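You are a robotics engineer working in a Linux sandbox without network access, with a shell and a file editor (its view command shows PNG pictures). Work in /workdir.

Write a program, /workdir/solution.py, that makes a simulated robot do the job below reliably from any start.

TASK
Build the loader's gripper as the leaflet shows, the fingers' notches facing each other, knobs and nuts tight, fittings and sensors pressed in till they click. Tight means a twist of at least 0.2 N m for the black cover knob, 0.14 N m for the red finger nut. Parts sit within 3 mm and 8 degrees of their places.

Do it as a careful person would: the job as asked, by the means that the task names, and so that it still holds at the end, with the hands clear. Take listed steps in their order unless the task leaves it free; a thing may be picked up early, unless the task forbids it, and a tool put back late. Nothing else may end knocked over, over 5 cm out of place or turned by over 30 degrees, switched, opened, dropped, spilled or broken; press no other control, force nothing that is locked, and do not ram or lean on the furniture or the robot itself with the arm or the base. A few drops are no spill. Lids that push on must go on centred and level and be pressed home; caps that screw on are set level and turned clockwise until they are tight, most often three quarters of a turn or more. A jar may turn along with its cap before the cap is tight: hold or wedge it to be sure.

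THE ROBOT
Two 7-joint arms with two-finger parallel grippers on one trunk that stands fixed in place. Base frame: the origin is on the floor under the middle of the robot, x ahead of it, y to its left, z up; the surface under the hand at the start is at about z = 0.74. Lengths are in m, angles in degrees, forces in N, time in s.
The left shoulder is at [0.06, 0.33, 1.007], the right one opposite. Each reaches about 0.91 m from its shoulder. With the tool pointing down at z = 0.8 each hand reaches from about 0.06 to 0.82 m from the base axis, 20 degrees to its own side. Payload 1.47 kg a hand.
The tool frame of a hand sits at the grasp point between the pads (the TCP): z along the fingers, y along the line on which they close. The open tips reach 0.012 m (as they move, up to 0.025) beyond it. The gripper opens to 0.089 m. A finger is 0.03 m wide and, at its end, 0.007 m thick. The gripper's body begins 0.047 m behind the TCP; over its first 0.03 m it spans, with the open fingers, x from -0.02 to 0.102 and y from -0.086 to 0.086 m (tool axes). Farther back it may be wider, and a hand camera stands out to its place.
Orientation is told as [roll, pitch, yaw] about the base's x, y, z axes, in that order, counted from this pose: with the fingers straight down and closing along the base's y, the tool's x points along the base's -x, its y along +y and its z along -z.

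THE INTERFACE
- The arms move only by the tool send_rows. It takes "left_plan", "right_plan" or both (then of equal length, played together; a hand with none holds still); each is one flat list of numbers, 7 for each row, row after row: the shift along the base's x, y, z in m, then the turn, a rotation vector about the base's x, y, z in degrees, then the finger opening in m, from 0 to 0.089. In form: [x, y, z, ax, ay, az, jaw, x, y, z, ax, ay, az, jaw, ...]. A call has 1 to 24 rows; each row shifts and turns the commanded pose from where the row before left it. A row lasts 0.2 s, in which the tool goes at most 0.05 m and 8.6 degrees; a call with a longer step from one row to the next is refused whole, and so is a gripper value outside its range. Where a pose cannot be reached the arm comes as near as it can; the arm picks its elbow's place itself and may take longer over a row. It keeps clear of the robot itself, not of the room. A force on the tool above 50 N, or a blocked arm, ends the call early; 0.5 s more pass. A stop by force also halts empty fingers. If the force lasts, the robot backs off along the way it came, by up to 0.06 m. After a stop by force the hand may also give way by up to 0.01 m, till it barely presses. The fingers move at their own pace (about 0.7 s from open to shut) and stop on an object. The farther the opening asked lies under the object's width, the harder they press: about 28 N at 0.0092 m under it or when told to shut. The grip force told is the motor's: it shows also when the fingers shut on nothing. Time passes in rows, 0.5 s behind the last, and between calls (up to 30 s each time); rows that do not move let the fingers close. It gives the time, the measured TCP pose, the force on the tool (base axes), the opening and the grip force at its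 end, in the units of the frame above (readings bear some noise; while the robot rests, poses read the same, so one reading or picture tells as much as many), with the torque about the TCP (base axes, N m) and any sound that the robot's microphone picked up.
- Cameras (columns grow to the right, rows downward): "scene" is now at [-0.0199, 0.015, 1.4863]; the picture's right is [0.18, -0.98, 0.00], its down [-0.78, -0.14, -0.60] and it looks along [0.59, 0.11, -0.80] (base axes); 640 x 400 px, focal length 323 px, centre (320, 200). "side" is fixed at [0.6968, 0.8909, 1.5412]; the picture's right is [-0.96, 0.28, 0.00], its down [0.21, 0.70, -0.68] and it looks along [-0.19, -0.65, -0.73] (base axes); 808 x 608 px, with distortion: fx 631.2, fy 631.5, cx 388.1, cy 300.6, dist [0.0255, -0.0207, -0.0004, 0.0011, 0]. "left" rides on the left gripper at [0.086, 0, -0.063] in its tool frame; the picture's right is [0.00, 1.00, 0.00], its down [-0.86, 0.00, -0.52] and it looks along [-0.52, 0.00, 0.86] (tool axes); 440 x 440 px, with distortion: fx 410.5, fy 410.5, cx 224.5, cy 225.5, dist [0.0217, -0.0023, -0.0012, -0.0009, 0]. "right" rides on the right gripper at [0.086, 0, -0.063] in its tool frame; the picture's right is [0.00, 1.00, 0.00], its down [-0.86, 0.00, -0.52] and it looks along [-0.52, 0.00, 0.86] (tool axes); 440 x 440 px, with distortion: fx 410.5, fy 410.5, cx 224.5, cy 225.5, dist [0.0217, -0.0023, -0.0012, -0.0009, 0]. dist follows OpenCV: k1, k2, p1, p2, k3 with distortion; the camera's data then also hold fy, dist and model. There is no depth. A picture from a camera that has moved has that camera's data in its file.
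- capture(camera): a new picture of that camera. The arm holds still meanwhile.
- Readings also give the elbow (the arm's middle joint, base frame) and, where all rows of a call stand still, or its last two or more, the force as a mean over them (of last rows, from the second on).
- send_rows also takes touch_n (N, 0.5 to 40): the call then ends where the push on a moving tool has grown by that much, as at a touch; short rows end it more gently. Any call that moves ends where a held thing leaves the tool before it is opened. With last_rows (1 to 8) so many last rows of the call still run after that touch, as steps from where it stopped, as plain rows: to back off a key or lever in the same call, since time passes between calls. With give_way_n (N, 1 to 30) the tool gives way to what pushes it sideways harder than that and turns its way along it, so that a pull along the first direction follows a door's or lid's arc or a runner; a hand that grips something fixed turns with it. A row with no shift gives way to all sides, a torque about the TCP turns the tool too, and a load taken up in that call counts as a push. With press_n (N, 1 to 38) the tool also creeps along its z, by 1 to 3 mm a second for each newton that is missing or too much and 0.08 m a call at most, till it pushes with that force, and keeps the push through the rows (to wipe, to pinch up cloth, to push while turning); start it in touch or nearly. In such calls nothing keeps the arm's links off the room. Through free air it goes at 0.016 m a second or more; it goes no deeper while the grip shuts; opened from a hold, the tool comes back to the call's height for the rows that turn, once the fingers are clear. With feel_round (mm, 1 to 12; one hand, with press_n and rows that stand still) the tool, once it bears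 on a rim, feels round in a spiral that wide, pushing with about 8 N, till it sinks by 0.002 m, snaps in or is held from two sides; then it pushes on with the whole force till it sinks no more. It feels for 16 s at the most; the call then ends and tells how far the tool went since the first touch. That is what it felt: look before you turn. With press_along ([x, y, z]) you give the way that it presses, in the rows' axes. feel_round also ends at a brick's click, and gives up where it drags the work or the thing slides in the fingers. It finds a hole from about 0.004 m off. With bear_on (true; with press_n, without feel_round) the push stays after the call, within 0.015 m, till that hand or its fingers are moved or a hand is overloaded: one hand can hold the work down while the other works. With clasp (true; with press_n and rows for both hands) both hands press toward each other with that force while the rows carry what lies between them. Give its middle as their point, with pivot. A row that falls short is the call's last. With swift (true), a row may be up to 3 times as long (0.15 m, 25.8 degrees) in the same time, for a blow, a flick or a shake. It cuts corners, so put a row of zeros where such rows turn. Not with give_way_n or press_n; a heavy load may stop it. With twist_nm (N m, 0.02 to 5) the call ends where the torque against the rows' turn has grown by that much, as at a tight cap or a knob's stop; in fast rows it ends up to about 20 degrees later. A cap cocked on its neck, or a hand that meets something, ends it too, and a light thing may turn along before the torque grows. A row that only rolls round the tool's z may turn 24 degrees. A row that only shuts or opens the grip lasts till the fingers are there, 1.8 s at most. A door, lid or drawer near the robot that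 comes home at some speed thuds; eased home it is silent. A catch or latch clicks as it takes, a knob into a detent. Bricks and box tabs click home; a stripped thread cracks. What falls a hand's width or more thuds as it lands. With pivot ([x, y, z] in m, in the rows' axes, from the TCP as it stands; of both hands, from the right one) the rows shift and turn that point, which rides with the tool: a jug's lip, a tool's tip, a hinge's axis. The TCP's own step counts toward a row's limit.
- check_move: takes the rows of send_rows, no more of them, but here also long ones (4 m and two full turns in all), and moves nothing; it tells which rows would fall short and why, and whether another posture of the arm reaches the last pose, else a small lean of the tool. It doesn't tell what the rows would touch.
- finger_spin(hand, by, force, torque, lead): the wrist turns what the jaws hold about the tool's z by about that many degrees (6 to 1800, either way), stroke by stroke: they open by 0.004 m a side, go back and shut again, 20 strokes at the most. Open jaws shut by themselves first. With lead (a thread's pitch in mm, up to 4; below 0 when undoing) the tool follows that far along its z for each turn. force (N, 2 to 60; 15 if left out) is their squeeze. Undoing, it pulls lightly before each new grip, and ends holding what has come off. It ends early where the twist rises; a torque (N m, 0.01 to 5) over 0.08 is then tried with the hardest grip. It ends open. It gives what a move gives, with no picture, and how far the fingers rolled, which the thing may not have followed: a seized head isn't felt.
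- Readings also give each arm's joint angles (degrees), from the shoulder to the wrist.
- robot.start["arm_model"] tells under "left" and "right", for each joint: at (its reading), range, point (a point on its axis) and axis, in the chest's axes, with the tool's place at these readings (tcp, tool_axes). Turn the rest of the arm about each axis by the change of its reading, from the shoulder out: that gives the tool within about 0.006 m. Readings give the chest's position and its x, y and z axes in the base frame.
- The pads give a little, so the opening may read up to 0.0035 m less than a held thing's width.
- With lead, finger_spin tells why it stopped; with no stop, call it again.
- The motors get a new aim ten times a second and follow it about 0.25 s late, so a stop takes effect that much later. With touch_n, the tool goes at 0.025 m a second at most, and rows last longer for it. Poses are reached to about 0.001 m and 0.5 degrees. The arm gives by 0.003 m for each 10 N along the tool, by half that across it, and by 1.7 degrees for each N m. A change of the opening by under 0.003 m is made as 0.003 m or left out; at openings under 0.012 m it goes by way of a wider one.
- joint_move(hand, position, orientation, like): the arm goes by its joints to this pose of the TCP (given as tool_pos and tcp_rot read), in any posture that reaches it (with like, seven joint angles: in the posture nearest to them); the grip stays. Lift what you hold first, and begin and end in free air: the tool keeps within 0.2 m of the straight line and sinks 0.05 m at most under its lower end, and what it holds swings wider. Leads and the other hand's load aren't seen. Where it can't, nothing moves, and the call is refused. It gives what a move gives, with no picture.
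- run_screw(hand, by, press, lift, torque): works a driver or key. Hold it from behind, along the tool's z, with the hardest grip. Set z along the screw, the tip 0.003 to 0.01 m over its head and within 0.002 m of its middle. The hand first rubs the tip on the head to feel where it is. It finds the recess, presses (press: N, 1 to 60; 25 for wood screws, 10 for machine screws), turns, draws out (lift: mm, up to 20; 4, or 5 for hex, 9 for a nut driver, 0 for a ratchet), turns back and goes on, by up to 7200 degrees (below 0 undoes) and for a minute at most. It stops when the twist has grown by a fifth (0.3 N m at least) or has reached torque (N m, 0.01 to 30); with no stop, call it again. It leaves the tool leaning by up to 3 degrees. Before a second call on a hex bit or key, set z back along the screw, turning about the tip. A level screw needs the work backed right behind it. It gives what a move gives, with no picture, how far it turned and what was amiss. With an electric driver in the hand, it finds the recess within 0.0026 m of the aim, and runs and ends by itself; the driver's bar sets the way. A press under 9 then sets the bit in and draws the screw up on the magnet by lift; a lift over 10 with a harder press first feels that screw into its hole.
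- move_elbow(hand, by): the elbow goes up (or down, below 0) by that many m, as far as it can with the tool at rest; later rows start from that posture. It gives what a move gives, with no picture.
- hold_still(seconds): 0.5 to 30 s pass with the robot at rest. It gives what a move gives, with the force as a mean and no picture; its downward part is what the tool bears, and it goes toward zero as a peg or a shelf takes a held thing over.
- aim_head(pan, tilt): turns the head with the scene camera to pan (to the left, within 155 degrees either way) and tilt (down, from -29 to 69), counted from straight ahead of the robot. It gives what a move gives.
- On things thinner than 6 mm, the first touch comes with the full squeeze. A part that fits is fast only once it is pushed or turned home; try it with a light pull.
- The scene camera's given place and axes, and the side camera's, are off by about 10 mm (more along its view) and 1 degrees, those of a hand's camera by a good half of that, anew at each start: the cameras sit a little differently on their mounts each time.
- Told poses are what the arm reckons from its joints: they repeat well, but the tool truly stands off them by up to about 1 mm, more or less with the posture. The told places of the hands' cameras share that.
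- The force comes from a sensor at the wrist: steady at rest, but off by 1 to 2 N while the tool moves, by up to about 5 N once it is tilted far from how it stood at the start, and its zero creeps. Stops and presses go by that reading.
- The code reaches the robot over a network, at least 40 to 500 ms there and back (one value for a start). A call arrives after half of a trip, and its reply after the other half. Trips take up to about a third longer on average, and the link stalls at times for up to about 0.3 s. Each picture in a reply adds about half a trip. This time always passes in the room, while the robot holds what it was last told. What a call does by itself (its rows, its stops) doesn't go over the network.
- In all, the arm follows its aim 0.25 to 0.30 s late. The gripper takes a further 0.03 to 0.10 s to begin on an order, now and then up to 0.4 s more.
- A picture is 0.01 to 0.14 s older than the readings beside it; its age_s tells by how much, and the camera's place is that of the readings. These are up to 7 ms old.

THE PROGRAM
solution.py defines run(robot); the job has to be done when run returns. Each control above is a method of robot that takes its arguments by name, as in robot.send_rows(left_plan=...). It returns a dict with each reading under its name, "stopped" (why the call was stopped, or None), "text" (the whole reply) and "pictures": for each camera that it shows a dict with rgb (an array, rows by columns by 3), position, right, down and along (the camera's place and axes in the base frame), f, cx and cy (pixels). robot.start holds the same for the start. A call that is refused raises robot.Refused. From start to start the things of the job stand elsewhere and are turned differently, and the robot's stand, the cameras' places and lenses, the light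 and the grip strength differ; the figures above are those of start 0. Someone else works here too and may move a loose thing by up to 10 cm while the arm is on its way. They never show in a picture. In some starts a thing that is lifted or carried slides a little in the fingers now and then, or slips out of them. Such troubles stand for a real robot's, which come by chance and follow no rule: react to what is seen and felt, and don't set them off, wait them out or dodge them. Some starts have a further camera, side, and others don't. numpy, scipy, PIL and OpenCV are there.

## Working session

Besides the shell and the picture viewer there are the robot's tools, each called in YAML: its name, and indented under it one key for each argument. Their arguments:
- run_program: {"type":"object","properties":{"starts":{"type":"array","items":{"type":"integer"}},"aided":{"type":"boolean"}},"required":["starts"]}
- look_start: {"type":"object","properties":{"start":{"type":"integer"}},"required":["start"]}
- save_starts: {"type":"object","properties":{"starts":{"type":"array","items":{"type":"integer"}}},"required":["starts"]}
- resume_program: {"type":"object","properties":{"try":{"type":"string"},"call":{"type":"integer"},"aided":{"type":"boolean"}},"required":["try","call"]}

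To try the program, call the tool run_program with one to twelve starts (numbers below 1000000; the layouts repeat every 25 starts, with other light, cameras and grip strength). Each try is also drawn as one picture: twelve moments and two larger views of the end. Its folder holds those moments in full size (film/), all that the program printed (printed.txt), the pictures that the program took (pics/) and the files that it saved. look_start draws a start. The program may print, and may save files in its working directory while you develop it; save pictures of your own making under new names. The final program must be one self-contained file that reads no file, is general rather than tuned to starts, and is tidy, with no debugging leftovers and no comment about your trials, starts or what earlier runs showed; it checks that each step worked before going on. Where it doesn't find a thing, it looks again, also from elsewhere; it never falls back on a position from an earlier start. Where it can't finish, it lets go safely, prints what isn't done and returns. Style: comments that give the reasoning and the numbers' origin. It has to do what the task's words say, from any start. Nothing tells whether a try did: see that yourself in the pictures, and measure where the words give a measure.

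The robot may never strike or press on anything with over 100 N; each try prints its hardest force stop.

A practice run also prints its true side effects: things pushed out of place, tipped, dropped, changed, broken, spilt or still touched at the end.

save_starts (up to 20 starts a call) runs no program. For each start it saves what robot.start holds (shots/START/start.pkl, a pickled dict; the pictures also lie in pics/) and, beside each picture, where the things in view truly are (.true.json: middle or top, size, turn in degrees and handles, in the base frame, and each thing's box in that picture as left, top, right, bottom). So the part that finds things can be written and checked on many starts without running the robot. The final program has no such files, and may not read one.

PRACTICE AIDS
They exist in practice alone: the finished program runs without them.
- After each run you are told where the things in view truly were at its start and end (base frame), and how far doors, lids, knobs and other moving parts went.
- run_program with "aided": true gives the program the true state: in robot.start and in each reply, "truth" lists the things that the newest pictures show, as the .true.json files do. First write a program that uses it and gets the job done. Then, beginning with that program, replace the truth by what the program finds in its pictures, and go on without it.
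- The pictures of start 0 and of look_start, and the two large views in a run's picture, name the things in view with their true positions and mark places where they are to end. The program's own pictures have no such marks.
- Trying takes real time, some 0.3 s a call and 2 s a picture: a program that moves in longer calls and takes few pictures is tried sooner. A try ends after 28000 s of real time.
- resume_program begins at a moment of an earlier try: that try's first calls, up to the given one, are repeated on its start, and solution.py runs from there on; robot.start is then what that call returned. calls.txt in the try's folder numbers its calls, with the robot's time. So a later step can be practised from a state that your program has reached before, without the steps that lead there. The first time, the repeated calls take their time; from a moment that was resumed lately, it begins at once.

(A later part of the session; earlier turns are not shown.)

```bash
cd /workdir && sed -n 420,714p src/80_job.py
```

```text
    def lower_in(self, arm, step, tool):
        """Lowers the part from just over its mouth; True if it gets as deep as it should."""
        arm.move(raised(tool, step.mouth + 3.5 * MM), 5 * MM)
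        if self.see_load(arm, arm.look()):
            return False
        end = arm.corrected(tool)
        enough = step.mouth - 0.6 * MM if step.twist else step.drop + 2.5 * MM
        # A light touch finds the seat. Mouths have lead-ins 2 mm wide, down which a firmer push guides the part.
        for push in (4, 10, 12):
            rows, height = [], arm.aim[2, 3] - tool[2, 3]
            while height > -2 * MM:
                # A stop takes 0.25 s to act, so the rows are short wherever a touch is likely.
                height -= 3 * MM if step.drop + 5.5 * MM < height < step.mouth - 6 * MM else 0.8 * MM
                rows.append(raised(end, height))
            arm.play(rows, touch_n=push)
            log("    left", push, (arm.tool - tool)[:3, 3] @ tool[:3, :3] * 1000 * (1, 1, 0), (arm.tool - tool)[2, 3] * 1000, arm.force)  #DEV
            if arm.tool[2, 3] - tool[2, 3] < enough:
                return True
            end[:2, 3] = arm.tool[:2, 3]  # the next push goes on from where this one has guided the part
        # A knob or nut that resists a light pull has caught its thread after all.
        return bool(step.twist) and arm.move(raised(arm.aim, 3 * MM), 0.6 * MM, touch_n=4)

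    def insert(self, arm, step):
        """Brings the part that the arm holds into its place; gives the tool's pose with the part fully home."""
        hover = step.top + (0.022 if step.parent else 0.014)
        self.travel(arm, raised(step.seat(self.scene) @ inverse(arm.load.local), hover))
        for each in self.arms:
            each.clicked = False
        # Later tries go a lead-in's width to each side.
        for aside in ((0, 0), (0, 0), (-2, 0), (2, 0), (0, 2), (0, -2)):
            view = arm.look()
            self.see_load(arm, view)
            error = self.see_place(arm, view, step)
            tool = error @ step.seat(self.scene) @ inverse(arm.load.local)
            tool = shifted(tool, turn((0, 0, yaw_of(tool))) @ (*aside, 0) * MM)
            arm.move(raised(tool, step.top + 8 * MM), 8 * MM)
            if self.lower_in(arm, step, tool):
                return tool
            arm.rise(tool[2, 3] + hover - arm.aim[2, 3])
        raise Trouble(f"the {step.name} does not go in")

    def screw(self, arm, step, seated):
        """Runs a knob or nut down its stud, stroke by stroke, and tightens it. The fingers end open round it."""
        load, arm.load = arm.load, None
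        grip, lead = step.kind.grip, THREAD_LEAD[step.kind]
        # Across the pads the part is centred, whatever the camera says.
        axis = apply(arm.tool, load.local[:3, 3] * (abs(load.local[0, 3]) > 1.5 * MM, 0, 1))
        axis[2] = (seated @ load.local)[2, 3] + grip.middle[2] - grip.depth + tip_reach(grip.width)
        height = arm.tool[2, 3] - seated[2, 3]

        def clockwise(start, angles):
            return [flat_pose(*axis, -angle) @ pose(-axis) @ start for angle in angles]

        def room():
            return 168 - arm.kinematics.sense * arm.joints[6]

        def regrip():
            """Back by whole lobes of the knob, and toward where the stud pulled the hand."""
            axis[:2] += np.clip(0.1 * arm.force[:2], -1, 1) * MM
            arm.set_jaw(load.width + CLEAR)
            arm.aim = raised(arm.aim, (arm.tool - arm.aim)[2, 3])  # rolling rows follow the thread by themselves
            upright = pose(axis + max(height, 0) * UP, tool_axes(yaw_of(arm.tool) + 180))
            arm.move(upright)
            arm.play(clockwise(upright, -22.5 * np.arange(1, 2 * int((335 - room()) / 45) + 1)))
            arm.set_jaw(load.width - LIGHT)
            if arm.width < load.width - 3 * MM:
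                raise Trouble(f"the {step.name} is no longer between the fingers")

        for stroke in range(16):  # about 7 strokes of 315 degrees bring it down
            before = arm.joints[6]
            pace = 15 if stroke else 8  # the first grip may be askew, and only a pure roll may go fast
            if room() < 30 or not arm.play(clockwise(arm.aim, np.arange(pace, room(), pace)), twist_nm=0.08):
                height -= lead * abs(arm.joints[6] - before) / 360
                regrip()
                continue
            height -= lead * abs(arm.joints[6] - before) / 360
            if room() < 70:
                regrip()
            # The sensor's zero is off by a few hundredths, so the aim is half as much again as is asked for.
            arm.set_jaw(load.width - FIRM)
            twists = []
            while len(twists) < 12 and max(twists, default=0) < 1.5 * step.twist:
                arm.play(clockwise(arm.aim, (2, 4)))
                twists.append(arm.moment[2])
            arm.set_jaw(load.width + CLEAR)
            log("    twists", np.array(twists), arm.moment[2], "height", height * 1000, stroke)  #DEV
            if max(twists) - arm.moment[2] > 1.15 * step.twist:
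                return
            regrip()
        raise Trouble(f"the {step.name} does not get tight")

    def centre_slide(self, arm, step):
        """With the fingers round its nut, pushes a rack back to the middle of its slot."""
        place = step.parent.place(self.scene)
        for _ in range(3):
            self.see_place(arm, arm.look(), step)
            off = (step.parent.thing.pose - place)[:3, 3] @ place[:3, 0]
            if abs(off) < 0.9 * MM:
                return
            log("    centring", off * 1000)  #DEV
            arm.set_jaw(step.kind.grip.width - LIGHT)
            arm.move(shifted(arm.aim, -off * place[:3, 0]), 1 * MM)
            arm.set_jaw(step.kind.grip.width + CLEAR)

    def press(self, step):
        """Presses on the part's top with the shut fingers till it clicks: plugs need up to 30 N. Gives the arm."""
        top = apply(step.place(self.scene), (0, 0, step.kind.shape.bounds()[1, 2]))
        options = [pose(top - axes[:, 2] * tip_reach(0), axes) for axes in
                   [tool_axes(yaw_of(self.scene.body.pose) + yaw) for yaw in range(0, 360, 15)]]
        crowding = self.scene.heights(without=step.thing).crowding(options, 0.0, 0.0)
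        costs = np.array([arm.kinematics.strain(options, HEADROOM) + 5 * np.linalg.norm(arm.tool[:3, 3] - top)
                          for arm in self.arms]) + crowding
        which, option = np.unravel_index(costs.argmin(), costs.shape)
        arm, tool = self.arms[which], options[option]
        self.make_way(arm)
        self.travel(arm, raised(tool, 0.014), 0.0)
        arm.move(arm.corrected(tool), 1 * MM, touch_n=3)
        for _ in range(10):
            if self.clicked or arm.force[2] > 34 or arm.tool[2, 3] < tool[2, 3] - 4 * MM:
                break
            arm.move(raised(arm.aim, -3 * MM), 1 * MM)  # about 7 N more
        log("    pressed", self.clicked, (arm.tool[2, 3] - tool[2, 3]) * 1000, arm.force)  #DEV
        arm.move(raised(tool, 0.03), 0.01)
        if not self.clicked:
            raise Trouble(f"the {step.name} did not click")
        return arm

    def examine(self, arm, view, step):
        """How the view shows the step's part: the support and its pose."""
        error = self.see_place(arm, view, step)
        seat, shape = error @ step.seat(self.scene), step.kind.shape
        others = self.scene.solids([step.thing], error)
        # It sits on its guide, so a miss is mostly one of height or lean. Only a rack is free to slide.
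        slack = (2, 2, 0.5, 1, 1, 2) if step.kind is RACK else (0.6, 0.6, 2, 2, 2, 5)
        starts = [(0, 0, z, 0, 0, 0) for z in np.arange(0, step.mouth / MM + 2, 4)]
        starts += [(0, 0, 0, 0, 0, yaw) for yaw in (-20, 20) if step.kind in (KNOB, FITTING)]
        support, T = best_fit(view, shape, seat, pose(apply(seat, step.kind.middle)), slack, 2.5 * MM, starts, others)
        off = inverse(seat) @ T  #DEV
        log("    sits", step.name, support, off[:3, 3] * 1000, turn_vector(off[:3, :3]))  #DEV
        log_fit(view, step.kind, T)  #DEV
        return support, inverse(error) @ T

    def confirm(self, arm, step, higher=0.0):
        """Checks that the part sits in its place, or up to so much higher; gives its pose.

        The first look is from where `arm` stands; a doubt is settled from other sides.
        """
        thing, views = step.thing, []
        for _ in range(3):
            if arm and not views:
                views.append(arm.look())
            else:
                arm, view = self.view_of([arm] if arm else self.arms, thing.middle, 0.18, (5, 15, 25), unlike=views)
                views.append(view)
            support, T = self.examine(arm, views[-1], step)
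            if support > 0.55 and step.accepts(self.scene, T, higher):
                if thing.kind is RACK:
                    thing.pose = flat_pose(*T[:2, 3], thing.pose[2, 3], yaw_of(T))
                return T
        thing.pose, thing.fixed, step.thing, self.scene.lost = T, False, None, thing
        raise Trouble(f"the {step.name} does not sit in its place")

    # ---- the steps

    def fetch(self, step):
        """Takes a part for the step, by way of other spots if need be; gives the arm that holds it."""
        for _ in range(5):
            thing, plan = self.locate(step)
            if plan.final:
                log("  plan", plan.arm.hand, plan.cost, tilt_of(thing.pose @ plan.grasp.taking), plan.goal[:3, 3], plan.grasp.opening)  #DEV
                self.pick(thing, plan)
                step.alike = inverse(step.place(self.scene)) @ plan.goal
                return plan.arm
            thing = self.relocate(thing, plan)
            thing.pose = step.kind.settled(thing.pose, self.scene.level)
        raise Trouble(f"the {step.kind.name} could not be brought within reach")

    def rescue(self, step):
        """Finds the lost part and, unless it has fallen into its place, lays it in its usual rest on the mat."""
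        scene, kind = self.scene, step.kind
        for _ in range(8):
            near_by = scene.lost in scene.things
            if not self.hunt():
                if not near_by:
                    scene.lost = None  # a survey of the whole mat will follow
                    return
            elif near_by:
                thing = scene.lost
                if step.accepts(scene, thing.pose, step.mouth if step.twist else step.drop * step.clicks):
                    scene.forget(thing)
                    return self.put_in_place(step)
                settled = kind.settled(thing.pose, scene.level)
                on_mat = thing.middle[2] < apply(settled, kind.middle)[2] + 2.5 * MM
                if on_mat and kind.tipped_by(thing.pose[2, :3]) < 7:
                    scene.forget(thing)
                    return scene.things.append(Thing(kind, settled))
                plan = plan_righting(scene, self.arms, thing) or plan_shove(scene, self.arms, thing)
                if not plan:
                    raise Trouble(f"no way was found to free the {kind.name}")
                scene.lost = self.relocate(thing, plan)
        raise Trouble(f"the {kind.name} could not be laid the right way up")

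    def put_in_place(self, step):
        step.thing = Thing(step.kind, step.seat(self.scene), fixed=True)
        self.scene.things.append(step.thing)

    def take_on_stud(self, step):
        """Grips a knob or nut anew whose screwing was broken off; gives the arm and its pose when home."""
        T, kind = self.confirm(None, step, step.mouth), step.kind
        thing, heights = step.thing, self.scene.heights(without=step.thing)
        thing.pose = T = flat_pose(*T[:3, 3], yaw_of(T))
        plan = best_move(self.arms, kind, T, grasps_of(self.scene, kind, T, heights), [T], heights, step.lean)
        if not plan:
            raise Trouble(f"there is no room to grip the {step.name}")
        self.pick(thing, plan)
        return plan.arm, raised(plan.arm.tool, step.seat(self.scene)[2, 3] - T[2, 3])

    def mount(self, step):
        """Does a step, or what is left of it."""
        arm = None
        if self.scene.lost:
            self.rescue(step)
        if not step.thing or step.twist:
            if step.thing:
                arm, seated = self.take_on_stud(step)
            else:
                arm = self.fetch(step)
                seated = self.insert(arm, step)
            self.put_in_place(step)
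            if step.twist:
                self.screw(arm, step, seated)
                if step.parent:
                    self.centre_slide(arm, step)
            else:
                self.let_go(arm)
            arm.rise(0.045)
        if step.clicks:
            self.confirm(arm, step, step.drop + 2 * MM)
            arm = self.press(step)
        self.confirm(arm, step)
        step.done = True

    def recover(self):
        """Brings both hands, empty, into free air."""
        for arm in self.arms:
            load = arm.load
            if load and arm.gripping:
                refuge, load.refuge = load.refuge, None  # should the way there fail, it is set down where it is
                self.scene.lost = self.set_down(arm, refuge)
            elif load:
                log("SLIP", load.kind.name, arm.tool[:3, 3], load.refuge[:3, 3] if load.refuge is not None else None)  #DEV
                self.scene.lost, arm.load = Thing(load.kind, arm.tool @ load.local), None
            elif arm.gripping:
                arm.set_jaw(arm.width + CLEAR)
            if self.scene and arm.tool[2, 3] < self.scene.level + 0.15:
                arm.rise(0.04)
            arm.move_by_joints(arm.tool, arm.joints)  # this sets the commanded pose anew

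    def persist(self, action, *arguments):
        """Tries an action up to eight times; True once it has worked."""
        for attempt in range(8):
            try:
                if attempt:
                    self.recover()
                if attempt in (3, 5):  # a fresh approach, in case the arms' postures are to blame
                    self.withdraw()
                action(*arguments)
                return True
            except Exception as trouble:  # also a refused call, or a fit that an odd picture upsets
                print(f"Trouble: {trouble}")
                log("TROUBLE", trouble, "" if isinstance(trouble, Trouble) else __import__("traceback").format_exc())  #DEV
        return False

    def withdraw(self):
        self.recover()
        for arm in self.arms:
            self.park(arm)

    def build(self):
        """Works through the leaflet until a step fails, then lets go and draws the hands back."""
        if dev_restore(self) or self.persist(self.survey):  #DEV
        if self.persist(self.survey):  #FINAL
            for step in self.steps:
                if step.thing: step.done = True; continue  #DEV
                if dev_save(self, step): break  #DEV
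                if not self.persist(self.mount, step):
                    break
        self.persist(self.withdraw)
        left = [step.name for step in self.steps if not step.done]
        print(f"Not done: {', '.join(left)}." if left else "The gripper is built.")


def run(robot):
    Job(robot).build()
```

```bash
cd /workdir && cat src/60_arm.py; cat src/05_dev.py; cat exp/drop.py
```

```text
# --------------------------------------------------------------------------
# The arms
# --------------------------------------------------------------------------

class Kinematics:
    """The arm model of robot.start, to tell beforehand which poses an arm reaches."""

    def __init__(self, start, hand):
        model = start["arm_model"][hand]
        chest = pose(start["chest position"], np.array(start["chest axes"]).T)
        self.at = np.radians(model["at"])
        self.limits = np.radians(model["range"]).T
        self.points = apply(chest, model["point"])
        self.axes = unit(np.array(model["axis"]) @ chest[:3, :3].T)
        self.tool = chest @ pose(model["tcp"], np.array(model["tool_axes"]).T)
        self.shoulder = self.points[0]
        self.sense = np.sign(self.axes[0, 2])  # the left arm counts its rolling joints the other way

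    def forward(self, joints):
        """Tool poses, joint axes and points on them, for rows of joint angles (radians)."""
        T = np.tile(np.eye(4), (len(joints), 1, 1))
        axes, points = [], []
        for axis, point, angle in zip(self.axes, self.points, (joints - self.at).T):
            axes.append(T[:, :3, :3] @ axis)
            points.append(T[:, :3, :3] @ point + T[:, :3, 3])
            link = np.tile(np.eye(4), (len(joints), 1, 1))
            link[:, :3, :3] = Rotation.from_rotvec(np.outer(angle, axis)).as_matrix()
            link[:, :3, 3] = point - link[:, :3, :3] @ point
            T = T @ link
        return T @ self.tool, np.stack(axes, 1), np.stack(points, 1)

    def probes(self, joints):
        """Where the TCP and the camera are, for rows of joint angles (degrees)."""
        return apply_each(self.forward(np.radians(joints))[0], np.array([(0, 0, 0), CAMERA[:3, 3]]))

    def bulge(self, joints):
        """How far the hand leaves the straight way as the joints go evenly from each posture to the next."""
        ends = self.probes(joints)
        return np.linalg.norm(self.probes((joints[1:] + joints[:-1]) / 2) - (ends[1:] + ends[:-1]) / 2, axis=2).max()

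    def elbow_up(self, targets):
        """Rough postures (radians) for tool poses, with the arm in an upright plane."""
        reach = targets[:, :3, 3] - self.shoulder
        bearing = np.arctan2(reach[:, 1], reach[:, 0])
        heading = np.arctan2(-targets[:, 0, 1], targets[:, 1, 1])  # where the hand camera's side faces
        joints = np.tile([0.0, 0.4, 0.0, 1.8, 0.0, 0.6, 0.0], (len(targets), 1))
        joints[:, 0] = self.sense * bearing
        joints[:, 6] = -self.sense * wrap(heading + np.pi - bearing, 2 * np.pi)
        return joints

    def solve(self, targets, spare=7, near=None):
        """Postures (degrees) for tool poses, elbow up or `near` the given ones, and how far each falls short.

        Each joint keeps `spare` degrees more from its ends, so that corrections remain possible.
        """
        targets = np.array(targets)
        low, high = self.limits + np.radians(3 + spare) * np.array([[1], [-1]])
        low[3] = np.radians(28 + spare)  # at 23 the elbow is straight
        high[0] = np.radians(83 - spare)  # past 85 the upper arm meets the trunk
        joints = np.clip(self.elbow_up(targets) if near is None else np.radians(near), low, high)
        for step in range(45):
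            tools, axes, points = self.forward(joints)
            twist = Rotation.from_matrix(targets[:, :3, :3] @ tools[:, :3, :3].transpose(0, 2, 1)).as_rotvec()
            miss = np.c_[targets[:, :3, 3] - tools[:, :3, 3], 0.25 * twist]
            J = np.concatenate([np.cross(axes, tools[:, None, :3, 3] - points), 0.25 * axes], 2)
            pull = -0.2 * (step < 32 and near is None) * joints * (0, 0, 1, 0, 0.5, 0, 0)
            free = np.ones_like(joints, bool)
            for _ in range(2):  # the second pass leaves out joints that run into their ends
                A = J * free[..., None]
                wish = pull * free
                lack = miss - (A * wish[..., None]).sum(1)
                gram = A.transpose(0, 2, 1) @ A + 2e-4 * np.eye(6)
                change = wish + (A @ np.linalg.solve(gram, lack[..., None]))[..., 0]
                free &= ~((joints <= low) & (change < 0) | (joints >= high) & (change > 0))
            change *= np.minimum(1, 0.35 / (np.abs(change).max(1, keepdims=True) + 1e-9))
            joints = np.clip(joints + change, low, high)
        return np.degrees(joints), np.linalg.norm(miss, axis=1)

    def strain(self, targets, headroom=0.0, spare=7):
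        """A cost for each tool pose: 0 in mid-range, growing toward the joints' ends, and
        infinite if the pose, or that `headroom` higher, is out of reach."""
        if not len(targets):
            return np.zeros(0)
        joints, short = self.solve(targets, spare)
        reached = short < MM
        if headroom and reached.any():
            reached[reached] = self.solve(raised(targets, headroom)[reached], spare)[1] < MM
        inward, _, upper_roll, elbow, fore_roll, wrist, roll = joints.T
        excess = [(np.abs(roll) - 130) / 35, (50 - elbow) / 15, (np.abs(fore_roll) - 80) / 50, (inward - 55) / 15,
                  (np.abs(upper_roll) - 30) / 30, (np.abs(wrist) - 100) / 30]
        return np.where(reached, np.maximum(excess, 0).sum(0) + np.abs(roll) / 600, np.inf)


ROW_SHIFT, ROW_TURN, CALL_ROWS = 0.048, 8.4, 24  # just under the limits of send_rows
WIDE_OPEN = 0.089


class Arm:
    def __init__(self, robot, hand):
        self.robot, self.hand = robot, hand
        self.side = 1 if hand == "left" else -1
        self.kinematics = Kinematics(robot.start, hand)
        self.mount = np.eye(4)
        self.offset = np.zeros(3)  # of the tool's readings against the camera's told places, about 0.5 mm
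        self.pairs = []  # for each picture, the tool's pose as read and the camera's as told
        self.clicked = False
        self.read(robot.start)
        self.aim = self.tool  # the commanded pose, from which the next row counts
        self.jaw = min(self.width, WIDE_OPEN)
        self.load = None  # the Load that the hand holds

    def read(self, reply):
        roll, pitch, yaw = reply[f"{self.hand}_tcp_rot"]
        self.tool = pose(reply[f"{self.hand}_tool_pos"] + self.offset, tool_axes(yaw, pitch, roll))
        self.joints = np.array(reply[f"{self.hand}_joint angles"])
        self.force = np.array(reply[f"{self.hand}_contact_force"])
        self.moment = np.array(reply[f"{self.hand}_moment"])
        self.width = reply[f"{self.hand}_gripper_width"]
        self.reply = reply
        self.clicked |= any(line.startswith("heard") and ("snap" in line or "click" in line)
                            for line in reply["text"].splitlines())

    @property
    def gripping(self):
        """Whether something keeps the fingers wider than they are told."""
        return self.width > self.jaw + 2.5 * MM

    def arrive(self, reply, aim):
        """Takes in the reply to a move toward `aim`; True if a stop ended it early."""
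        self.read(reply)
        self.aim = aim  #DEV
        log_reply(self, *self.note)  #DEV
        self.aim = self.tool if reply["stopped"] else aim
        if self.load and not self.gripping:
            raise Trouble(f"the {self.load.kind.name} slipped out of the fingers")
        return bool(reply["stopped"])

    def play(self, poses, jaw=None, **options):
        """Sends one row for each pose; True if a stop ended them early."""
        self.jaw = self.jaw if jaw is None else float(np.clip(jaw, 0, WIDE_OPEN))
        for first in range(0, len(poses), CALL_ROWS):
            plan, last = [], self.aim
            for T in poses[first:first + CALL_ROWS]:
                plan += [*(T[:3, 3] - last[:3, 3]), *turn_vector(T[:3, :3] @ last[:3, :3].T), self.jaw]
                last = T
            self.note = (len(plan) // 7, options)  #DEV
            if self.arrive(self.robot.send_rows(**{f"{self.hand}_plan": [float(v) for v in plan]}, **options), last):
                return True
        return False

    def line(self, start, end, shift=ROW_SHIFT, angle=ROW_TURN):
        """Poses in even steps along the straight way from start to end."""
        distance, rotation = apart(start, end)
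        n = int(max(1, np.ceil(distance / shift), np.ceil(rotation / angle)))
        vector = turn_vector(end[:3, :3] @ start[:3, :3].T)
        return [pose(start[:3, 3] + (end[:3, 3] - start[:3, 3]) * k / n, turn(vector * k / n) @ start[:3, :3])
                for k in range(1, n + 1)]

    def move(self, target, shift=ROW_SHIFT, **options):
        return self.play(self.line(self.aim, target, shift), **options)

    def rise(self, height, **options):
        return self.move(shifted(self.aim, height * UP), 0.015, **options)

    def set_jaw(self, opening):
        self.play([self.aim], opening)

    def corrected(self, target):
        """Friction leaves the tool up to 1 mm off its aim; this is the aim that makes up for it."""
        return shifted(target, (self.aim - self.tool)[:3, 3] * (1, 1, 0))

    def expect(self, target):
        if self.reply["stopped"]:
            raise Trouble(f"the {self.hand} arm was stopped: {self.reply['stopped']}")
        if apart(self.tool, target)[0] > 6 * MM:
            raise Trouble(f"the {self.hand} arm fell short")

    def follow(self, path, jaw=None, shift=ROW_SHIFT):
        """Follows a path through free air in as few rows as their limits allow."""
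        fine, last = [], self.aim
        for T in path:
            fine += self.line(last, T, shift / 4, ROW_TURN / 4)
            last = T
        rows = [self.aim]
        for T, following in zip(fine, fine[1:]):
            distance, angle = apart(rows[-1], following)
            if distance > shift or angle > ROW_TURN:
                rows.append(T)
        self.play(rows[1:] + [last], jaw)
        self.expect(last)

    def move_by_joints(self, target, like):
        """False if the robot refuses the move."""
        angles = Rotation.from_matrix(target[:3, :3] @ DOWN_TOOL).as_euler("xyz", degrees=True)
        try:
            reply = self.robot.joint_move(hand=self.hand, position=(target[:3, 3] - self.offset).tolist(),
                                          orientation=angles.tolist(), like=like.tolist())
        except self.robot.Refused:  #FINAL
        except self.robot.Refused as e:  #DEV
            log("joint_move refused", self.hand, target[:3, 3], angles, like, e)  #DEV
            return False
        self.note = ("joints", like.round())  #DEV
        self.arrive(reply, target)
        self.expect(target)
        return True

    def follow_postures(self, path, postures):
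        """Follows a path by the joints, in legs that stay within 5 mm of it. In rows the arm picks
        its own posture, and may flip its wrist or its elbow on the way."""
        wanted, start = self.kinematics.probes(postures), 0
        while start < len(path) - 1:
            for end in range(len(path) - 1, start, -1):
                straight = self.kinematics.probes(np.linspace(postures[start], postures[end], 4 * (end - start) + 1))
                misses = np.linalg.norm(wanted[start:end + 1, None] - straight, axis=3).max(2).min(1)
                if misses.max() < 5 * MM:
                    break
            if not self.move_by_joints(path[end], postures[end]):
                self.follow(path[start + 1:end + 1], shift=0.03)
            start = end

    def steady(self, told):
        """Takes the tool's pose from the camera's told one, which scatters less than the readings.

        Where the camera sits on the hand is known only to some mm; least squares over all pictures tell it.
        """
        self.pairs.append((shifted(self.tool, -self.offset), told))
        tools, cameras = np.transpose(self.pairs, (1, 0, 2, 3))
        # A last row asks for no offset, which decides the matter while the hand has hardly turned.
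        rows = [np.c_[axes, np.eye(3)] for axes in [*tools[:, :3, :3], np.zeros((3, 3))]]
        gaps = np.r_[(cameras - tools)[:, :3, 3].ravel(), 0, 0, 0]
        place, self.offset = np.split(np.linalg.lstsq(np.concatenate(rows), gaps, rcond=None)[0], 2)
        axes = Rotation.from_matrix(tools[:, :3, :3].transpose(0, 2, 1) @ cameras[:, :3, :3]).mean().as_matrix()
        self.tool = told @ inverse(pose(place, axes))
        if len(self.pairs) % 20 == 9: log("    camera", self.hand, (place - CAMERA[:3, 3]) * 1000, turn_vector(axes @ CAMERA[:3, :3].T), self.offset * 1000)  #DEV

    def look(self):
        picture = self.robot.capture(camera=self.hand)["pictures"][self.hand]
        self.steady(told_pose(picture))
        view = View(picture, self.mount, self.tool, self.width)  #DEV
        log_view(self, view)  #DEV
        return view  #DEV
        return View(picture, self.mount, self.tool, self.width)  #FINAL
import numpy as np, pickle, time, os  #DEV
_LOG = []  #DEV
def log(*a):  #DEV
    if not _LOG: _LOG.append(open('log.txt', 'a') if not os.path.exists('/workdir/src') or os.getcwd() != '/workdir' else __import__('sys').stdout)  #DEV
    with np.printoptions(precision=4, suppress=True, linewidth=250): _LOG[0].write(' '.join(f'{v:.4g}' if isinstance(v, float) else str(v) for v in a) + '\n'); _LOG[0].flush()  #DEV
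def log_reply(arm, n, options):  #DEV
    r = arm.reply; known = ('left_', 'right_', 'chest', 'head', 't:', 'left joints', 'right joints')  #DEV
    extra = [l[:110] for l in r['text'].split('\n') if not l.startswith(known)]  #DEV
    log(f"    #{getattr(arm.robot, '_n', 0)} t={r['t']} {arm.hand[0]} {n} {options if len(options) else ''}", (arm.tool[:3, 3] * 1000).round(1), r[arm.hand + '_tcp_rot'], 'e', ((arm.tool - arm.aim)[:3, 3] * 1000).round(1), 'F', arm.force, 'Mz', arm.moment[2], 'w', arm.width, arm.joints.round().astype(int), *extra)  #DEV
def log_view(arm, view):  #DEV
    view.number = getattr(arm.robot, '_n', 0); log(f"    #{view.number} pic {arm.hand}")  #DEV
    with open('views.pkl', 'ab') as f: pickle.dump(dict(n=view.number, hand=arm.hand, tool=arm.tool, width=arm.width, mount=arm.mount, told=view.told), f)  #DEV
def log_fit(view, kind, T):  #DEV
    with open('fits.pkl', 'ab') as f: pickle.dump((view.number, kind.name, T), f)  #DEV
def log_hunt(scene, views, lost, reach):  #DEV
    with open('hunts.pkl', 'ab') as f: pickle.dump(dict(kind=lost.kind.name, last=lost.pose, reach=reach, views=[(v.number, v.pose) for v in views], things=[(t.kind.name, t.pose, t.fixed) for t in scene.things]), f)  #DEV
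DEV = dict(state=None, stop=None, skip=())  #DEV
def dev_save(job, step):  #DEV
    call = DEV.get('offset', 0) + getattr(job.robot, '_n', 1) - 1; log(f"STEP {job.steps.index(step)} {step.name} at #{getattr(job.robot, '_n', 0)} call {call} real {time.time() - _T0:.0f}")  #DEV
    sc = job.scene; st = dict(call=call, arms=[dict(pairs=a.pairs, offset=a.offset, mount=a.mount, aim=a.aim, jaw=a.jaw, tool=a.tool, joints=a.joints, kin=vars(a.kinematics)) for a in job.arms], relief=np.round(sc.relief * 1000).astype(np.int16),  #DEV
        things=[(t.kind.name, t.pose, t.merit, t.fixed, [s.thing for s in job.steps].index(t) if t in [s.thing for s in job.steps] else -1) for t in sc.things])  #DEV
    open(f"state{job.steps.index(step)}.z", 'wb').write(__import__('zlib').compress(pickle.dumps(st)))  #DEV
    return DEV['stop'] == job.steps.index(step)  #DEV
def dev_restore(job):  #DEV
    if not DEV['state']: return False  #DEV
    st = pickle.loads(__import__('zlib').decompress(DEV['state'])); kinds = {k.name: k for k in globals().values() if isinstance(k, Kind)}  #DEV
    DEV['offset'] = st.get('call', 303)  #DEV
    for a, d in zip(job.arms, st['arms']): a.mount, a.aim, a.jaw = d['mount'], d['aim'], d['jaw']; vars(a.kinematics).update(d['kin']); a.offset = d.get('offset', a.offset); a.pairs = d.get('pairs', [])  #DEV
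    sc = job.scene = Scene(st['things'][0][1]); sc.relief = st['relief'] / 1000  #DEV
    for name, T, merit, fixed, i in st['things'][1:]:  #DEV
        t = Thing(kinds[name], T, merit); t.fixed = fixed; sc.things.append(t)  #DEV
        if i >= 0: job.steps[i].thing = t; job.steps[i].alike = inverse(job.steps[i].place(sc)) @ T if not job.steps[i].parent and t.kind is not RACK else np.eye(4)  #DEV
    return True  #DEV
_T0 = time.time()  #DEV

# ---- dev only: drops parts on purpose, to practise the rescue
_DROP = dict(rng=None, done=set(), p=0.35)
_follow, _mount = Arm.follow_postures, Job.mount
def _mount2(self, step):
    _DROP['step'] = step.name
    if _DROP['rng'] is None: _DROP['rng'] = np.random.default_rng(int(self.robot.start['pictures']['scene']['rgb'].sum()))
    return _mount(self, step)
def _follow2(self, path, postures):
    rng = _DROP['rng']
    if self.load and _DROP['step'] not in _DROP['done']:
        _DROP['done'].add(_DROP['step'])
        if rng.random() < (0.85 if self.load.kind is RACK else _DROP['p']):
            k = int(rng.integers(1, len(path)))
            _follow(self, path[:k + 1], postures[:k + 1])
            load, self.load, jaw = self.load, None, self.jaw
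            log("INJECT", load.kind.name, k, len(path), apply(self.tool @ load.local, load.kind.middle) * 1000)
            self.set_jaw(self.width + 0.005)
            self.load = load
            self.set_jaw(jaw)
            return _follow(self, path[k:], postures[k:])
    return _follow(self, path, postures)
Arm.follow_postures, Job.mount = _follow2, _mount2
```

```bash
cd /workdir && grep -h pressed runs/030_start*/log.txt | cut -c1-200; ls runs/030_start126 | head -50
```

```text
    pressed True -0.4169 [-7.9  3.5 18.7]
    pressed True -0.6374 [-8.3 -8.4 23.9]
    pressed True -0.1621 [-5.4  3.3 16.2]
    pressed True -0.289 [-7.7  5.7 20.1]
    pressed True -0.8643 [-7.  -5.5 19.1]
    pressed True -0.4159 [-10.4   6.3  24.2]
    pressed True -0.3448 [-7.9 -7.2 21.2]
    pressed True -0.3278 [-6.9 -4.4 19.6]
    pressed True 0.7107 [-10.4   3.1  21.2]
    pressed True -0.3669 [-7.4 -8.3 19.7]
    pressed True 0.854 [-9.4  2.3 19.2]
    pressed True 1.085 [-9.5  3.8 17.3]
    pressed True -0.4472 [-7.1  5.  20. ]
    pressed True -0.386 [-7.6  5.9 19.3]
    pressed True -0.4331 [-7.9 -6.7 21.1]
    pressed True -0.7371 [-8.  -5.7 22.6]
    pressed True -0.3678 [-3.8 -4.  18.4]
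    pressed True -0.04727 [-5.5 -3.5 18.2]
    pressed True 0.07428 [-9.9 -6.1 20.5]
    pressed True -0.3041 [-9.7 -4.2 21.1]
    pressed True 0.3923 [-6.9 -4.6 15.7]
    pressed True 0.4647 [-5.9 -2.6 16. ]
    pressed True -1.115 [-9.5  6.1 20.7]
    pressed True -1.066 [-10.9   7.9  24.1]
    pressed True -0.8324 [-7.1  3.6 16.9]
    pressed True 0.1969 [-8.4 -3.6 19.6]
    pressed True 0.467 [-8.6 -5.  21.2]
    pressed True -0.2097 [-7.5  7.4 23.1]
    pressed True 1.031 [-5.6 -4.  20.3]
    pressed True 0.7241 [-7.4 -1.9 19.2]
    pressed True 0.6979 [-9.8 -9.1 21.8]
    pressed True 0.8057 [-9.2 -6.  18.9]
    pressed True -0.01668 [-5.   1.7 15.7]
    pressed True 1.245 [-6.  -4.  13.9]
    pressed True -0.5304 [-7.4  7.4 22.2]
    pressed True -0.6771 [-10.2   8.9  25.2]
    pressed True 1.078 [0.3 0.3 1.9]
    pressed True 0.7999 [-7.2 -2.8 19.1]
calls.txt
film
film.png
fits.pkl
hunts.pkl
log.txt
pics
printed.txt
solution.py
state0.z
state1.z
state10.z
state11.z
state12.z
state13.z
state14.z
state2.z
state3.z
state4.z
state5.z
state6.z
state7.z
state8.z
state9.z
views.pkl
```

```bash
cd /workdir && grep -n "STEP 14" runs/030_start126/log.txt; awk '/STEP 14/{f=1} f' runs/030_start126/log.txt | cut -c1-230 | head -90; cat runs/030_start126/printed.txt
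```

```text
1678:STEP 14 left sensor at #1239 call 1238 real 1846
STEP 14 left sensor at #1239 call 1238 real 1846
    #1240 t=1944.2 l 1  [570.3 -77.3 861.5] [-0.1, -0.2, 105.1] e [-0.3 -0.8 -0.1] F [ 0.5 -0.4 -0.6] Mz -0.01 w 0 [ 38  42   1  74  -1  64 -36]
    #1241 t=1945.6 l 1  [570.2 -77.2 861.2] [-0.1, -0.2, 105.1] e [-0.4 -0.7 -0.4] F [ 0.2 -0.3 -0.7] Mz -0.01 w 0.0887 [ 38  42   1  74  -1  64 -36]
    #1242 t=1947.3 l joints [ 34.  39.   0.  80.   0.  60. -36.] [589.1 -36.9 861.7] [-0.3, 1.6, 109.2] e [-0.7 -0.9  0.1] F [ 0.1 -0.4 -0.8] Mz -0.01 w 0.0887 [ 34  38   0  80   1  60 -37]
    #1243 t=1948.3 l joints [ 33.  37.  -0.  81.   1.  60. -37.] [595.5 -22.5 874.8] [-0.7, 1.7, 110.7] e [ 0.3 -0.5  0.5] F [ 0.3 -0.3 -1. ] Mz -0.01 w 0.0887 [ 34  37   0  81   1  60 -36]
    #1244 t=1950.1 l joints [  7.  12.  -2. 123.  11.  34. -43.] [592.1 274.1 874.6] [-2.2, 13.4, 140.3] e [-0.7 -0.3 -0.1] F [ 0.5 -0.4 -1. ] Mz -0.01 w 0.0887 [  7  11  -2 123  11  34 -44]
    #1245 t=1951.4 l joints [ -4.  -5.  -8. 145.  25.  22. -54.] [504.  412.3 874.1] [-1.8, 21.4, 159.0] e [-0.8 -0.6 -0.6] F [ 0.3 -0.2 -1.8] Mz 0 w 0.0887 [ -3  -5  -9 146  25  22 -55]
    #1246 t=1953.4 l joints [-14. -23.  -8. 150.  18.  33. -47.] [454.6 457.1 953.2] [-1.3, 25.1, 167.6] e [0.1 0.2 0.1] F [ 0.5 -0.5 -1.7] Mz 0.03 w 0.0887 [-14 -23  -8 150  17  33 -47]
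    #1247 t=1954.7 l joints [-25. -40.  -7. 149.  16.  47. -43.] [ 395.1  492.9 1039.5] [-0.3, 29.7, 177.3] e [-0.5  0.3  0.3] F [ 1.  -0.4 -1.5] Mz 0.03 w 0.0887 [-25 -41  -8 149  15  47 -42]
    #1248 t=1955.5 l joints [-28. -44.  -7. 148.  15.  51. -42.] [ 379.5  500.3 1062.3] [0.3, 31.1, -179.8] e [0.  0.3 0.6] F [ 0.7 -0.2 -1.8] Mz 0.02 w 0.0887 [-28 -44  -8 148  15  51 -41]
    #1249 t=1956.9 r joints [ -7. -30. -11. 158.  18.  26. -38.] [ 444.9 -426.5  953.7] [-1.2, 30.1, -173.8] e [ 0.2  0.4 -0. ] F [0.1 0.9 1.4] Mz -0.08 w 0.0883 [ -7 -30 -11 158  17  26 -38]
    #1250 t=1958.1 r joints [ 12. -18. -19. 160.  25.  10. -41.] [ 467.8 -374.7  890. ] [-1.2, 30.1, -169.7] e [ 0.1 -0.3 -0.3] F [0.1 0.7 1.6] Mz -0.08 w 0.0883 [ 12 -19 -19 160  25  10 -42]
    #1251 t=1959.2 r joints [ 27. -13. -28. 160.  32.   4. -46.] [ 474.4 -351.8  865.6] [-1.3, 30.0, -168.0] e [ 0.6 -0.1 -0.4] F [-0.2  0.3  1.5] Mz -0.06 w 0.0883 [ 26 -13 -26 160  35   4 -49]
    #1252 t=1960.6 r joints [ 39. -10. -14. 161.  14.  -2. -17.] [ 451.7 -163.2  865.4] [-0.1, 30.9, -152.4] e [ 0.4  0.3 -0.6] F [-0.3  0.   1.4] Mz -0.07 w 0.0883 [ 39 -10 -13 161  15  -2 -18]
    #1253 t=1961.5 r joints [ 38. -10. -11. 161.  11.  -3. -14.] [ 440.5 -141.4  865.7] [-0.2, 30.9, -150.2] e [ 0.6  0.4 -0.3] F [-0.2  0.1  1.5] Mz -0.05 w 0.0883 [ 38 -10  -9 161  15  -2 -16]
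    #1254 pic right
      seen sensor [ 475.1669 -121.9045  748.5037] -123.3 0.7002 0.5221
  plan right 8.147 60 [0.5703 0.0294 0.758 ] 0.029
  VIA
    #1255 t=1963.7 r joints [ 27.  -5.  -4. 146.   7.  27.   3.] [ 455.1 -156.5  865.5] [-5.8, 12.0, -167.0] e [ 0.2  0.1 -0.5] F [-1.   0.9  0.3] Mz -0.07 w 0.0883 [ 26  -6  -3 146   8  27   3]
    #1256 t=1965.1 r joints [ 18.  -9.  -0. 132.  -0.  58.  18.] [ 449.9 -200.2  940.5] [0.1, 0.0, 179.9] e [-0.1 -0.2  0.5] F [-0.7  1.2  0.2] Mz -0.04 w 0.0883 [ 22 -10  -3 132  -1  58  19]
    #1257 t=1966.3 r 1  [ 450.  -200.1  940.3] [0.2, -0.1, 179.9] e [ 0.  -0.1  0.3] F [-0.6  1.2  0.2] Mz -0.03 w 0.0291 [ 22  -9  -3 132  -1  58  19]
    #1258 t=1967.6 r joints [  2.  -0.  11. 135.  -3.  46.  -2.] [ 467.9 -239.3  863. ] [2.2, -1.7, -162.3] e [-0.1  0.4 -0.3] F [-0.6  1.1  0.3] Mz -0.01 w 0.0291 [  8   0   6 135  -3  46  -2]
    #1259 t=1968.9 r joints [-22.   3.  33. 142.   3.  37. -24.] [ 447.6 -244.5  814. ] [-3.9, -0.2, -147.7] e [-0.1  0.2  0.1] F [-0.6  1.   0.1] Mz -0.03 w 0.0291 [-19   3  30 142   3  37 -24]
    #1260 t=1969.8 r joints [-30.   4.  41. 144.   6.  34. -30.] [ 440.6 -239.9  803.1] [-5.9, 1.8, -144.4] e [0.1 0.3 0.5] F [-0.4  0.9 -0.1] Mz -0.03 w 0.0291 [-20   4  31 144   8  34 -31]
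    #1261 t=1971.3 r joints [-57.   3.  69. 148.  18.  31. -46.] [ 426.7 -224.1  802.4] [-9.8, 6.9, -138.7] e [-0.   0.5 -0.2] F [-0.5  0.4  0.2] Mz -0.05 w 0.0291 [-53   2  65 148  19  32 -46]
    #1262 t=1972.6 r joints [-78.  10.  89. 150.  12.  28. -45.] [ 421.  -213.9  801.8] [-11.5, 10.4, -136.4] e [-0.3  0.1 -0.8] F [-0.6  0.4  0.1] Mz -0.05 w 0.0291 [-78  10  89 150  11  28 -44]
    #1263 t=1973.9 r joints [-79.  31.  84. 156. -14.  14. -35.] [ 416.  -175.5  803. ] [-14.3, 24.4, -131.7] e [0.3 0.8 0.4] F [-0.3 -0.4  0.5] Mz -0.06 w 0.0291 [-79  31  84 156 -15  15 -34]
    #1264 t=1975.0 r joints [-74.  39.  76. 158. -21.   1. -39.] [ 423.2 -152.7  802.3] [-13.3, 35.8, -129.7] e [-0.4  0.2  0.1] F [ 0.  -0.8  1.2] Mz -0.02 w 0.0291 [-74  38  77 159 -18   1 -40]
    #1265 t=1976.2 r joints [-66.  47.  66. 159. -21. -16. -50.] [ 441.3 -138.5  800.1] [-9.8, 47.9, -127.9] e [ 0.6 -0.2  0.1] F [ 0.3 -1.   2. ] Mz 0.01 w 0.0291 [-67  47  66 159 -22 -15 -49]
    #1266 t=1977.3 r joints [-63.  61.  58. 158. -23. -31. -64.] [ 464.8 -138.5  797.4] [-0.3, 60.0, -123.5] e [ 0.5  0.  -0.1] F [ 0.9 -1.3  2.8] Mz 0.13 w 0.0291 [-63  61  58 158 -23 -31 -64]
    #1267 pic right
    pregrasp sensor 0.6714 [-0.1229 -0.9714  0.    ] 0.2072
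    #1268 t=1978.5 r 2  [ 463.3 -139.9  778.9] [-0.3, 60.0, -123.5] e [-0.7 -0.4 -0.7] F [ 0.7 -1.2  3. ] Mz 0.13 w 0.0291 [-61  64  55 157 -25 -32 -66]
    #1269 t=1980.5 r 7 {'touch_n': 5} [ 465.2 -139.2  767.2] [-0.3, 60.0, -123.5] e [ 0.2 -0.1 -0.4] F [ 0.8 -1.3  2.9] Mz 0.13 w 0.0291 [-60  66  53 156 -25 -33 -67]
    #1270 t=1981.5 r 1  [ 465.2 -139.3  767.2] [-0.3, 60.0, -123.5] e [ 0.2 -0.2 -0.4] F [ 0.8 -1.3  2.9] Mz 0.13 w 0.0167 [-60  66  53 156 -25 -33 -67]
    #1271 pic right
    load sensor 0.6023 [0.5503 0.6686 0.2012] [ 0.0656 -0.0078 -0.1618]
    #1272 t=1982.8 r 2  [ 464.3 -139.3  796.7] [-0.3, 60.0, -123.5] e [-0.6 -0.2  0.1] F [ 1.  -1.3  2.5] Mz 0.15 w 0.0167 [-63  61  58 158 -24 -31 -64]
    #1273 t=1983.9 r joints [-62.  49.  63. 158. -26. -17. -60.] [ 439.7 -116.7  800.9] [6.1, 50.1, -104.9] e [ 0.2 -0.3  0.1] F [ 0.5 -1.   1.7] Mz 0.04 w 0.0167 [-62  49  64 158 -24 -17 -62]
    #1274 t=1985.2 r joints [-66.  39.  77. 153. -29.   9. -64.] [ 415.1 -110.7  808.9] [9.8, 32.8, -80.6] e [-0.2 -0.  -0. ] F [-0.1 -0.5  0.6] Mz -0.06 w 0.0167 [-67  39  77 153 -29   9 -64]
    #1275 t=1986.1 r joints [-66.  37.  79. 152. -27.  13. -68.] [ 415.7 -111.9  809.9] [9.8, 29.6, -76.4] e [ 0.7  0.4 -0.4] F [-0.3 -0.2  0.5] Mz -0.07 w 0.0167 [-66  38  79 151 -30  14 -66]
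INJECT sensor 10 31 [ 418.3402 -103.6213  784.5357]
    #1276 t=1987.1 r 1  [ 415.2 -111.8  810. ] [9.8, 29.6, -76.4] e [ 0.2  0.5 -0.3] F [-0.3 -0.3  0.6] Mz -0.07 w 0.0217 [-66  38  79 151 -30  14 -66]
    #1277 t=1988.1 r 1  [ 415.  -111.8  810.2] [9.8, 29.6, -76.4] e [-0.   0.5 -0.1] F [-0.3 -0.3  0.7] Mz -0.07 w 0.0053 [-66  38  79 151 -30  14 -66]
TROUBLE the sensor slipped out of the fingers 
    #1278 t=1989.0 l joints [-28. -44.  -8. 148.  15.  51. -41.] [ 379.7  500.  1062.1] [0.3, 31.0, -179.9] e [ 0.2 -0.3 -0.2] F [ 0.9 -0.5 -1.6] Mz 0.04 w 0.0887 [-28 -44  -8 148  15  51 -41]
SLIP sensor [ 0.415  -0.1118  0.8102] [ 0.4866 -0.1052  0.7485]
    #1279 t=1990.2 r 3  [ 415.5 -112.8  850. ] [9.9, 29.6, -76.4] e [ 0.5 -0.5 -0.3] F [-0.2 -0.4  0.6] Mz -0.07 w 0.0053 [-77  38  92 151 -26  21 -66]
    #1280 t=1991.0 r joints [-77.  38.  92. 151. -26.  21. -66.] [ 415.3 -112.6  850. ] [9.8, 29.6, -76.4] e [-0.2  0.2  0. ] F [-0.2 -0.3  0.5] Mz -0.06 w 0.0053 [-77  39  92 151 -26  21 -66]
  VIA
TROUBLE there is no clear way 
    #1281 t=1992.5 l joints [-28. -44.  -8. 148.  15.  51. -41.] [ 379.7  500.  1062.1] [0.3, 31.0, -179.9] e [0. 0. 0.] F [ 0.8 -0.5 -1.7] Mz 0.04 w 0.0887 [-28 -44  -8 148  15  51 -41]
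    #1282 t=1993.7 r 3  [ 415.5 -112.7  890.9] [9.9, 29.6, -76.3] e [0.  0.1 0.9] F [-0.2 -0.4  0.7] Mz -0.08 w 0.0053 [-84  41 102 150 -25  29 -63]
    #1283 t=1994.6 r joints [-84.  41. 102. 150. -25.  29. -63.] [ 415.3 -112.9  891.3] [9.8, 29.6, -76.4] e [-0.2 -0.2  0.4] F [-0.2 -0.6  0.8] Mz -0.07 w 0.0053 [-84  42 102 149 -26  30 -62]
  VIA
TROUBLE there is no clear way 
    #1284 t=1996.1 l joints [-28. -44.  -8. 148.  15.  51. -41.] [ 379.7  500.  1062.1] [0.3, 31.0, -179.9] e [0. 0. 0.] F [ 0.9 -0.7 -1.9] Mz 0.05 w 0.0887 [-28 -44  -8 148  15  51 -41]
    #1285 t=1996.9 r joints [-84.  42. 102. 149. -26.  30. -62.] [ 415.3 -112.8  891.3] [9.8, 29.6, -76.4] e [0.  0.1 0. ] F [-0.3 -0.5  0.8] Mz -0.07 w 0.0053 [-84  42 102 149 -26  30 -62]
    #1286 t=1997.7 l joints [-28. -44.  -8. 148.  15.  51. -41.] [ 379.7  500.  1062. ] [0.3, 31.0, -179.9] e [ 0.   0.  -0.1] F [ 0.9 -0.6 -1.6] Mz 0.04 w 0.0887 [-28 -44  -8 148  15  51 -41]
    #1287 t=1998.5 r joints [-84.  42. 102. 149. -26.  30. -62.] [ 415.3 -112.8  891.3] [9.8, 29.6, -76.4] e [0. 0. 0.] F [-0.3 -0.5  0.7] Mz -0.07 w 0.0053 [-84  42 102 149 -26  30 -62]
  VIA
TROUBLE there is no clear way 
    #1288 t=1999.8 l joints [-28. -44.  -8. 148.  15.  51. -41.] [ 379.7  500.  1062.1] [0.3, 31.0, -179.9] e [0.  0.  0.1] F [ 0.7 -0.9 -1.6] Mz 0.06 w 0.0887 [-28 -44  -8 148  15  51 -41]
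    #1289 t=2000.7 r joints [-84.  42. 102. 149. -26.  30. -62.] [ 415.3 -112.8  891.3] [9.8, 29.6, -76.4] e [0. 0. 0.] F [-0.2 -0.5  0.7] Mz -0.06 w 0.0053 [-84  42 102 149 -26  30 -62]
  VIA
TROUBLE there is no clear way 
    #1290 t=2002.2 l joints [-28. -44.  -8. 148.  15.  51. -41.] [ 379.7  500.  1062. ] [0.3, 31.0, -179.9] e [ 0.   0.  -0.1] F [ 0.9 -0.9 -1.6] Mz 0.06 w 0.0887 [-28 -44  -8 148  15  51 -41]
    #1291 t=2003.0 r joints [-84.  42. 102. 149. -26.  30. -62.] [ 415.3 -112.8  891.3] [9.8, 29.6, -76.4] e [0. 0. 0.] F [-0.3 -0.5  0.7] Mz -0.07 w 0.0053 [-84  42 102 149 -26  30 -62]
    #1292 t=2003.8 l joints [-28. -44.  -8. 148.  15.  51. -41.] [ 379.7  500.  1062. ] [0.3, 31.0, -179.9] e [0. 0. 0.] F [ 0.9 -0.8 -1.7] Mz 0.06 w 0.0887 [-28 -44  -8 148  15  51 -41]
    #1293 t=2004.6 r joints [-84.  42. 102. 149. -26.  30. -62.] [ 415.3 -112.8  891.3] [9.8, 29.6, -76.4] e [0. 0. 0.] F [-0.2 -0.5  0.8] Mz -0.06 w 0.0053 [-84  42 102 149 -26  30 -62]
  VIA
TROUBLE there is no clear way 
    #1294 t=2005.9 l joints [-28. -44.  -8. 148.  15.  51. -41.] [ 379.7  500.  1062. ] [0.3, 31.0, -179.9] e [0. 0. 0.] F [ 1.  -1.  -1.5] Mz 0.07 w 0.0887 [-28 -44  -8 148  15  51 -41]
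    #1295 t=2006.8 r joints [-84.  42. 102. 149. -26.  30. -62.] [ 415.3 -112.8  891.3] [9.8, 29.6, -76.4] e [0. 0. 0.] F [-0.2 -0.6  0.8] Mz -0.06 w 0.0053 [-84  42 102 149 -26  30 -62]
  VIA
TROUBLE there is no clear way 
    #1296 t=2008.3 l joints [-28. -44.  -8. 148.  15.  51. -41.] [ 379.7  500.  1062.1] [0.3, 31.0, -179.9] e [0.  0.  0.1] F [ 0.8 -0.9 -1.6] Mz 0.07 w 0.0887 [-28 -44  -8 148  15  51 -41]
    #1297 t=2009.1 r joints [-84.  42. 102. 149. -26.  30. -62.] [ 415.3 -112.8  891.3] [9.8, 29.6, -76.4] e [0. 0. 0.] F [-0.2 -0.6  0.8] Mz -0.06 w 0.0053 [-84  42 102 149 -26  30 -62]
  VIA
TROUBLE there is no clear way 
    #1298 t=2010.7 l joints [-28. -44.  -8. 148.  15.  51. -41.] [ 379.7  500.  1062.1] [0.2, 31.0, -179.9] e [0. 0. 0.] F [ 0.7 -0.7 -1.6] Mz 0.05 w 0.0887 [-28 -44  -8 148  15  51 -41]
    #1299 t=2011.5 r joints [-84.  42. 102. 149. -26.  30. -62.] [ 415.3 -112.8  891.3] [9.8, 29.6, -76.4] e [0. 0. 0.] F [-0.2 -0.5  0.8] Mz -0.07 w 0.0053 [-84  42 102 149 -26  30 -62]
  VIA
TROUBLE there is no clear way 
    #1300 t=2012.8 l joints [-28. -44.  -8. 148.  15.  51. -41.] [ 379.7  500.  1062. ] [0.3, 31.0, -179.9] e [ 0.   0.  -0.1] F [ 1.2 -0.6 -1.5] Mz 0.04 w 0.0887 [-28 -44  -8 148  15  51 -41]
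    #1301 t=2013.6 r joints [-84.  42. 102. 149. -26.  30. -62.] [ 415.3 -112.8  891.3] [9.8, 29.6, -76.4] e [0. 0. 0.] F [-0.1 -0.5  0.8] Mz -0.05 w 0.0053 [-84  42 102 149 -26  30 -62]
    #1302 t=2014.4 l joints [-28. -44.  -8. 148.  15.  51. -41.] [ 379.7  500.  1062. ] [0.3, 31.0, -179.9] e [0. 0. 0.] F [ 0.9 -0.8 -1.5] Mz 0.05 w 0.0887 [-28 -44  -8 148  15  51 -41]
    #1303 t=2015.2 r joints [-84.  42. 102. 149. -26.  30. -62.] [ 415.3 -112.8  891.3] [9.8, 29.6, -76.4] e [0. 0. 0.] F [-0.2 -0.5  0.7] Mz -0.06 w 0.0053 [-84  42 102 149 -26  30 -62]
  VIA
Trouble: the rack slipped out of the fingers
Trouble: the fingers missed the rack
Trouble: the fingers missed the rack
Trouble: it does not show how the rack lies in the fingers
Trouble: the rack slipped out of the fingers
Trouble: the left arm was stopped: stopped (right hand): the held thing left the tool; the commanded pose is now the measured one
Trouble: the riser slipped out of the fingers
Trouble: the nut slipped out of the fingers
Trouble: the fitting slipped out of the fingers
Trouble: the sensor slipped out of the fingers
Trouble: there is no clear way
Trouble: there is no clear way
Trouble: there is no clear way
Trouble: there is no clear way
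Trouble: there is no clear way
Trouble: there is no clear way
Trouble: there is no clear way
Trouble: there is no clear way
Trouble: there is no clear way
Trouble: there is no clear way
Trouble: there is no clear way
Trouble: there is no clear way
Trouble: there is no clear way
Trouble: there is no clear way
Trouble: there is no clear way
Not done: left sensor, right sensor.
```

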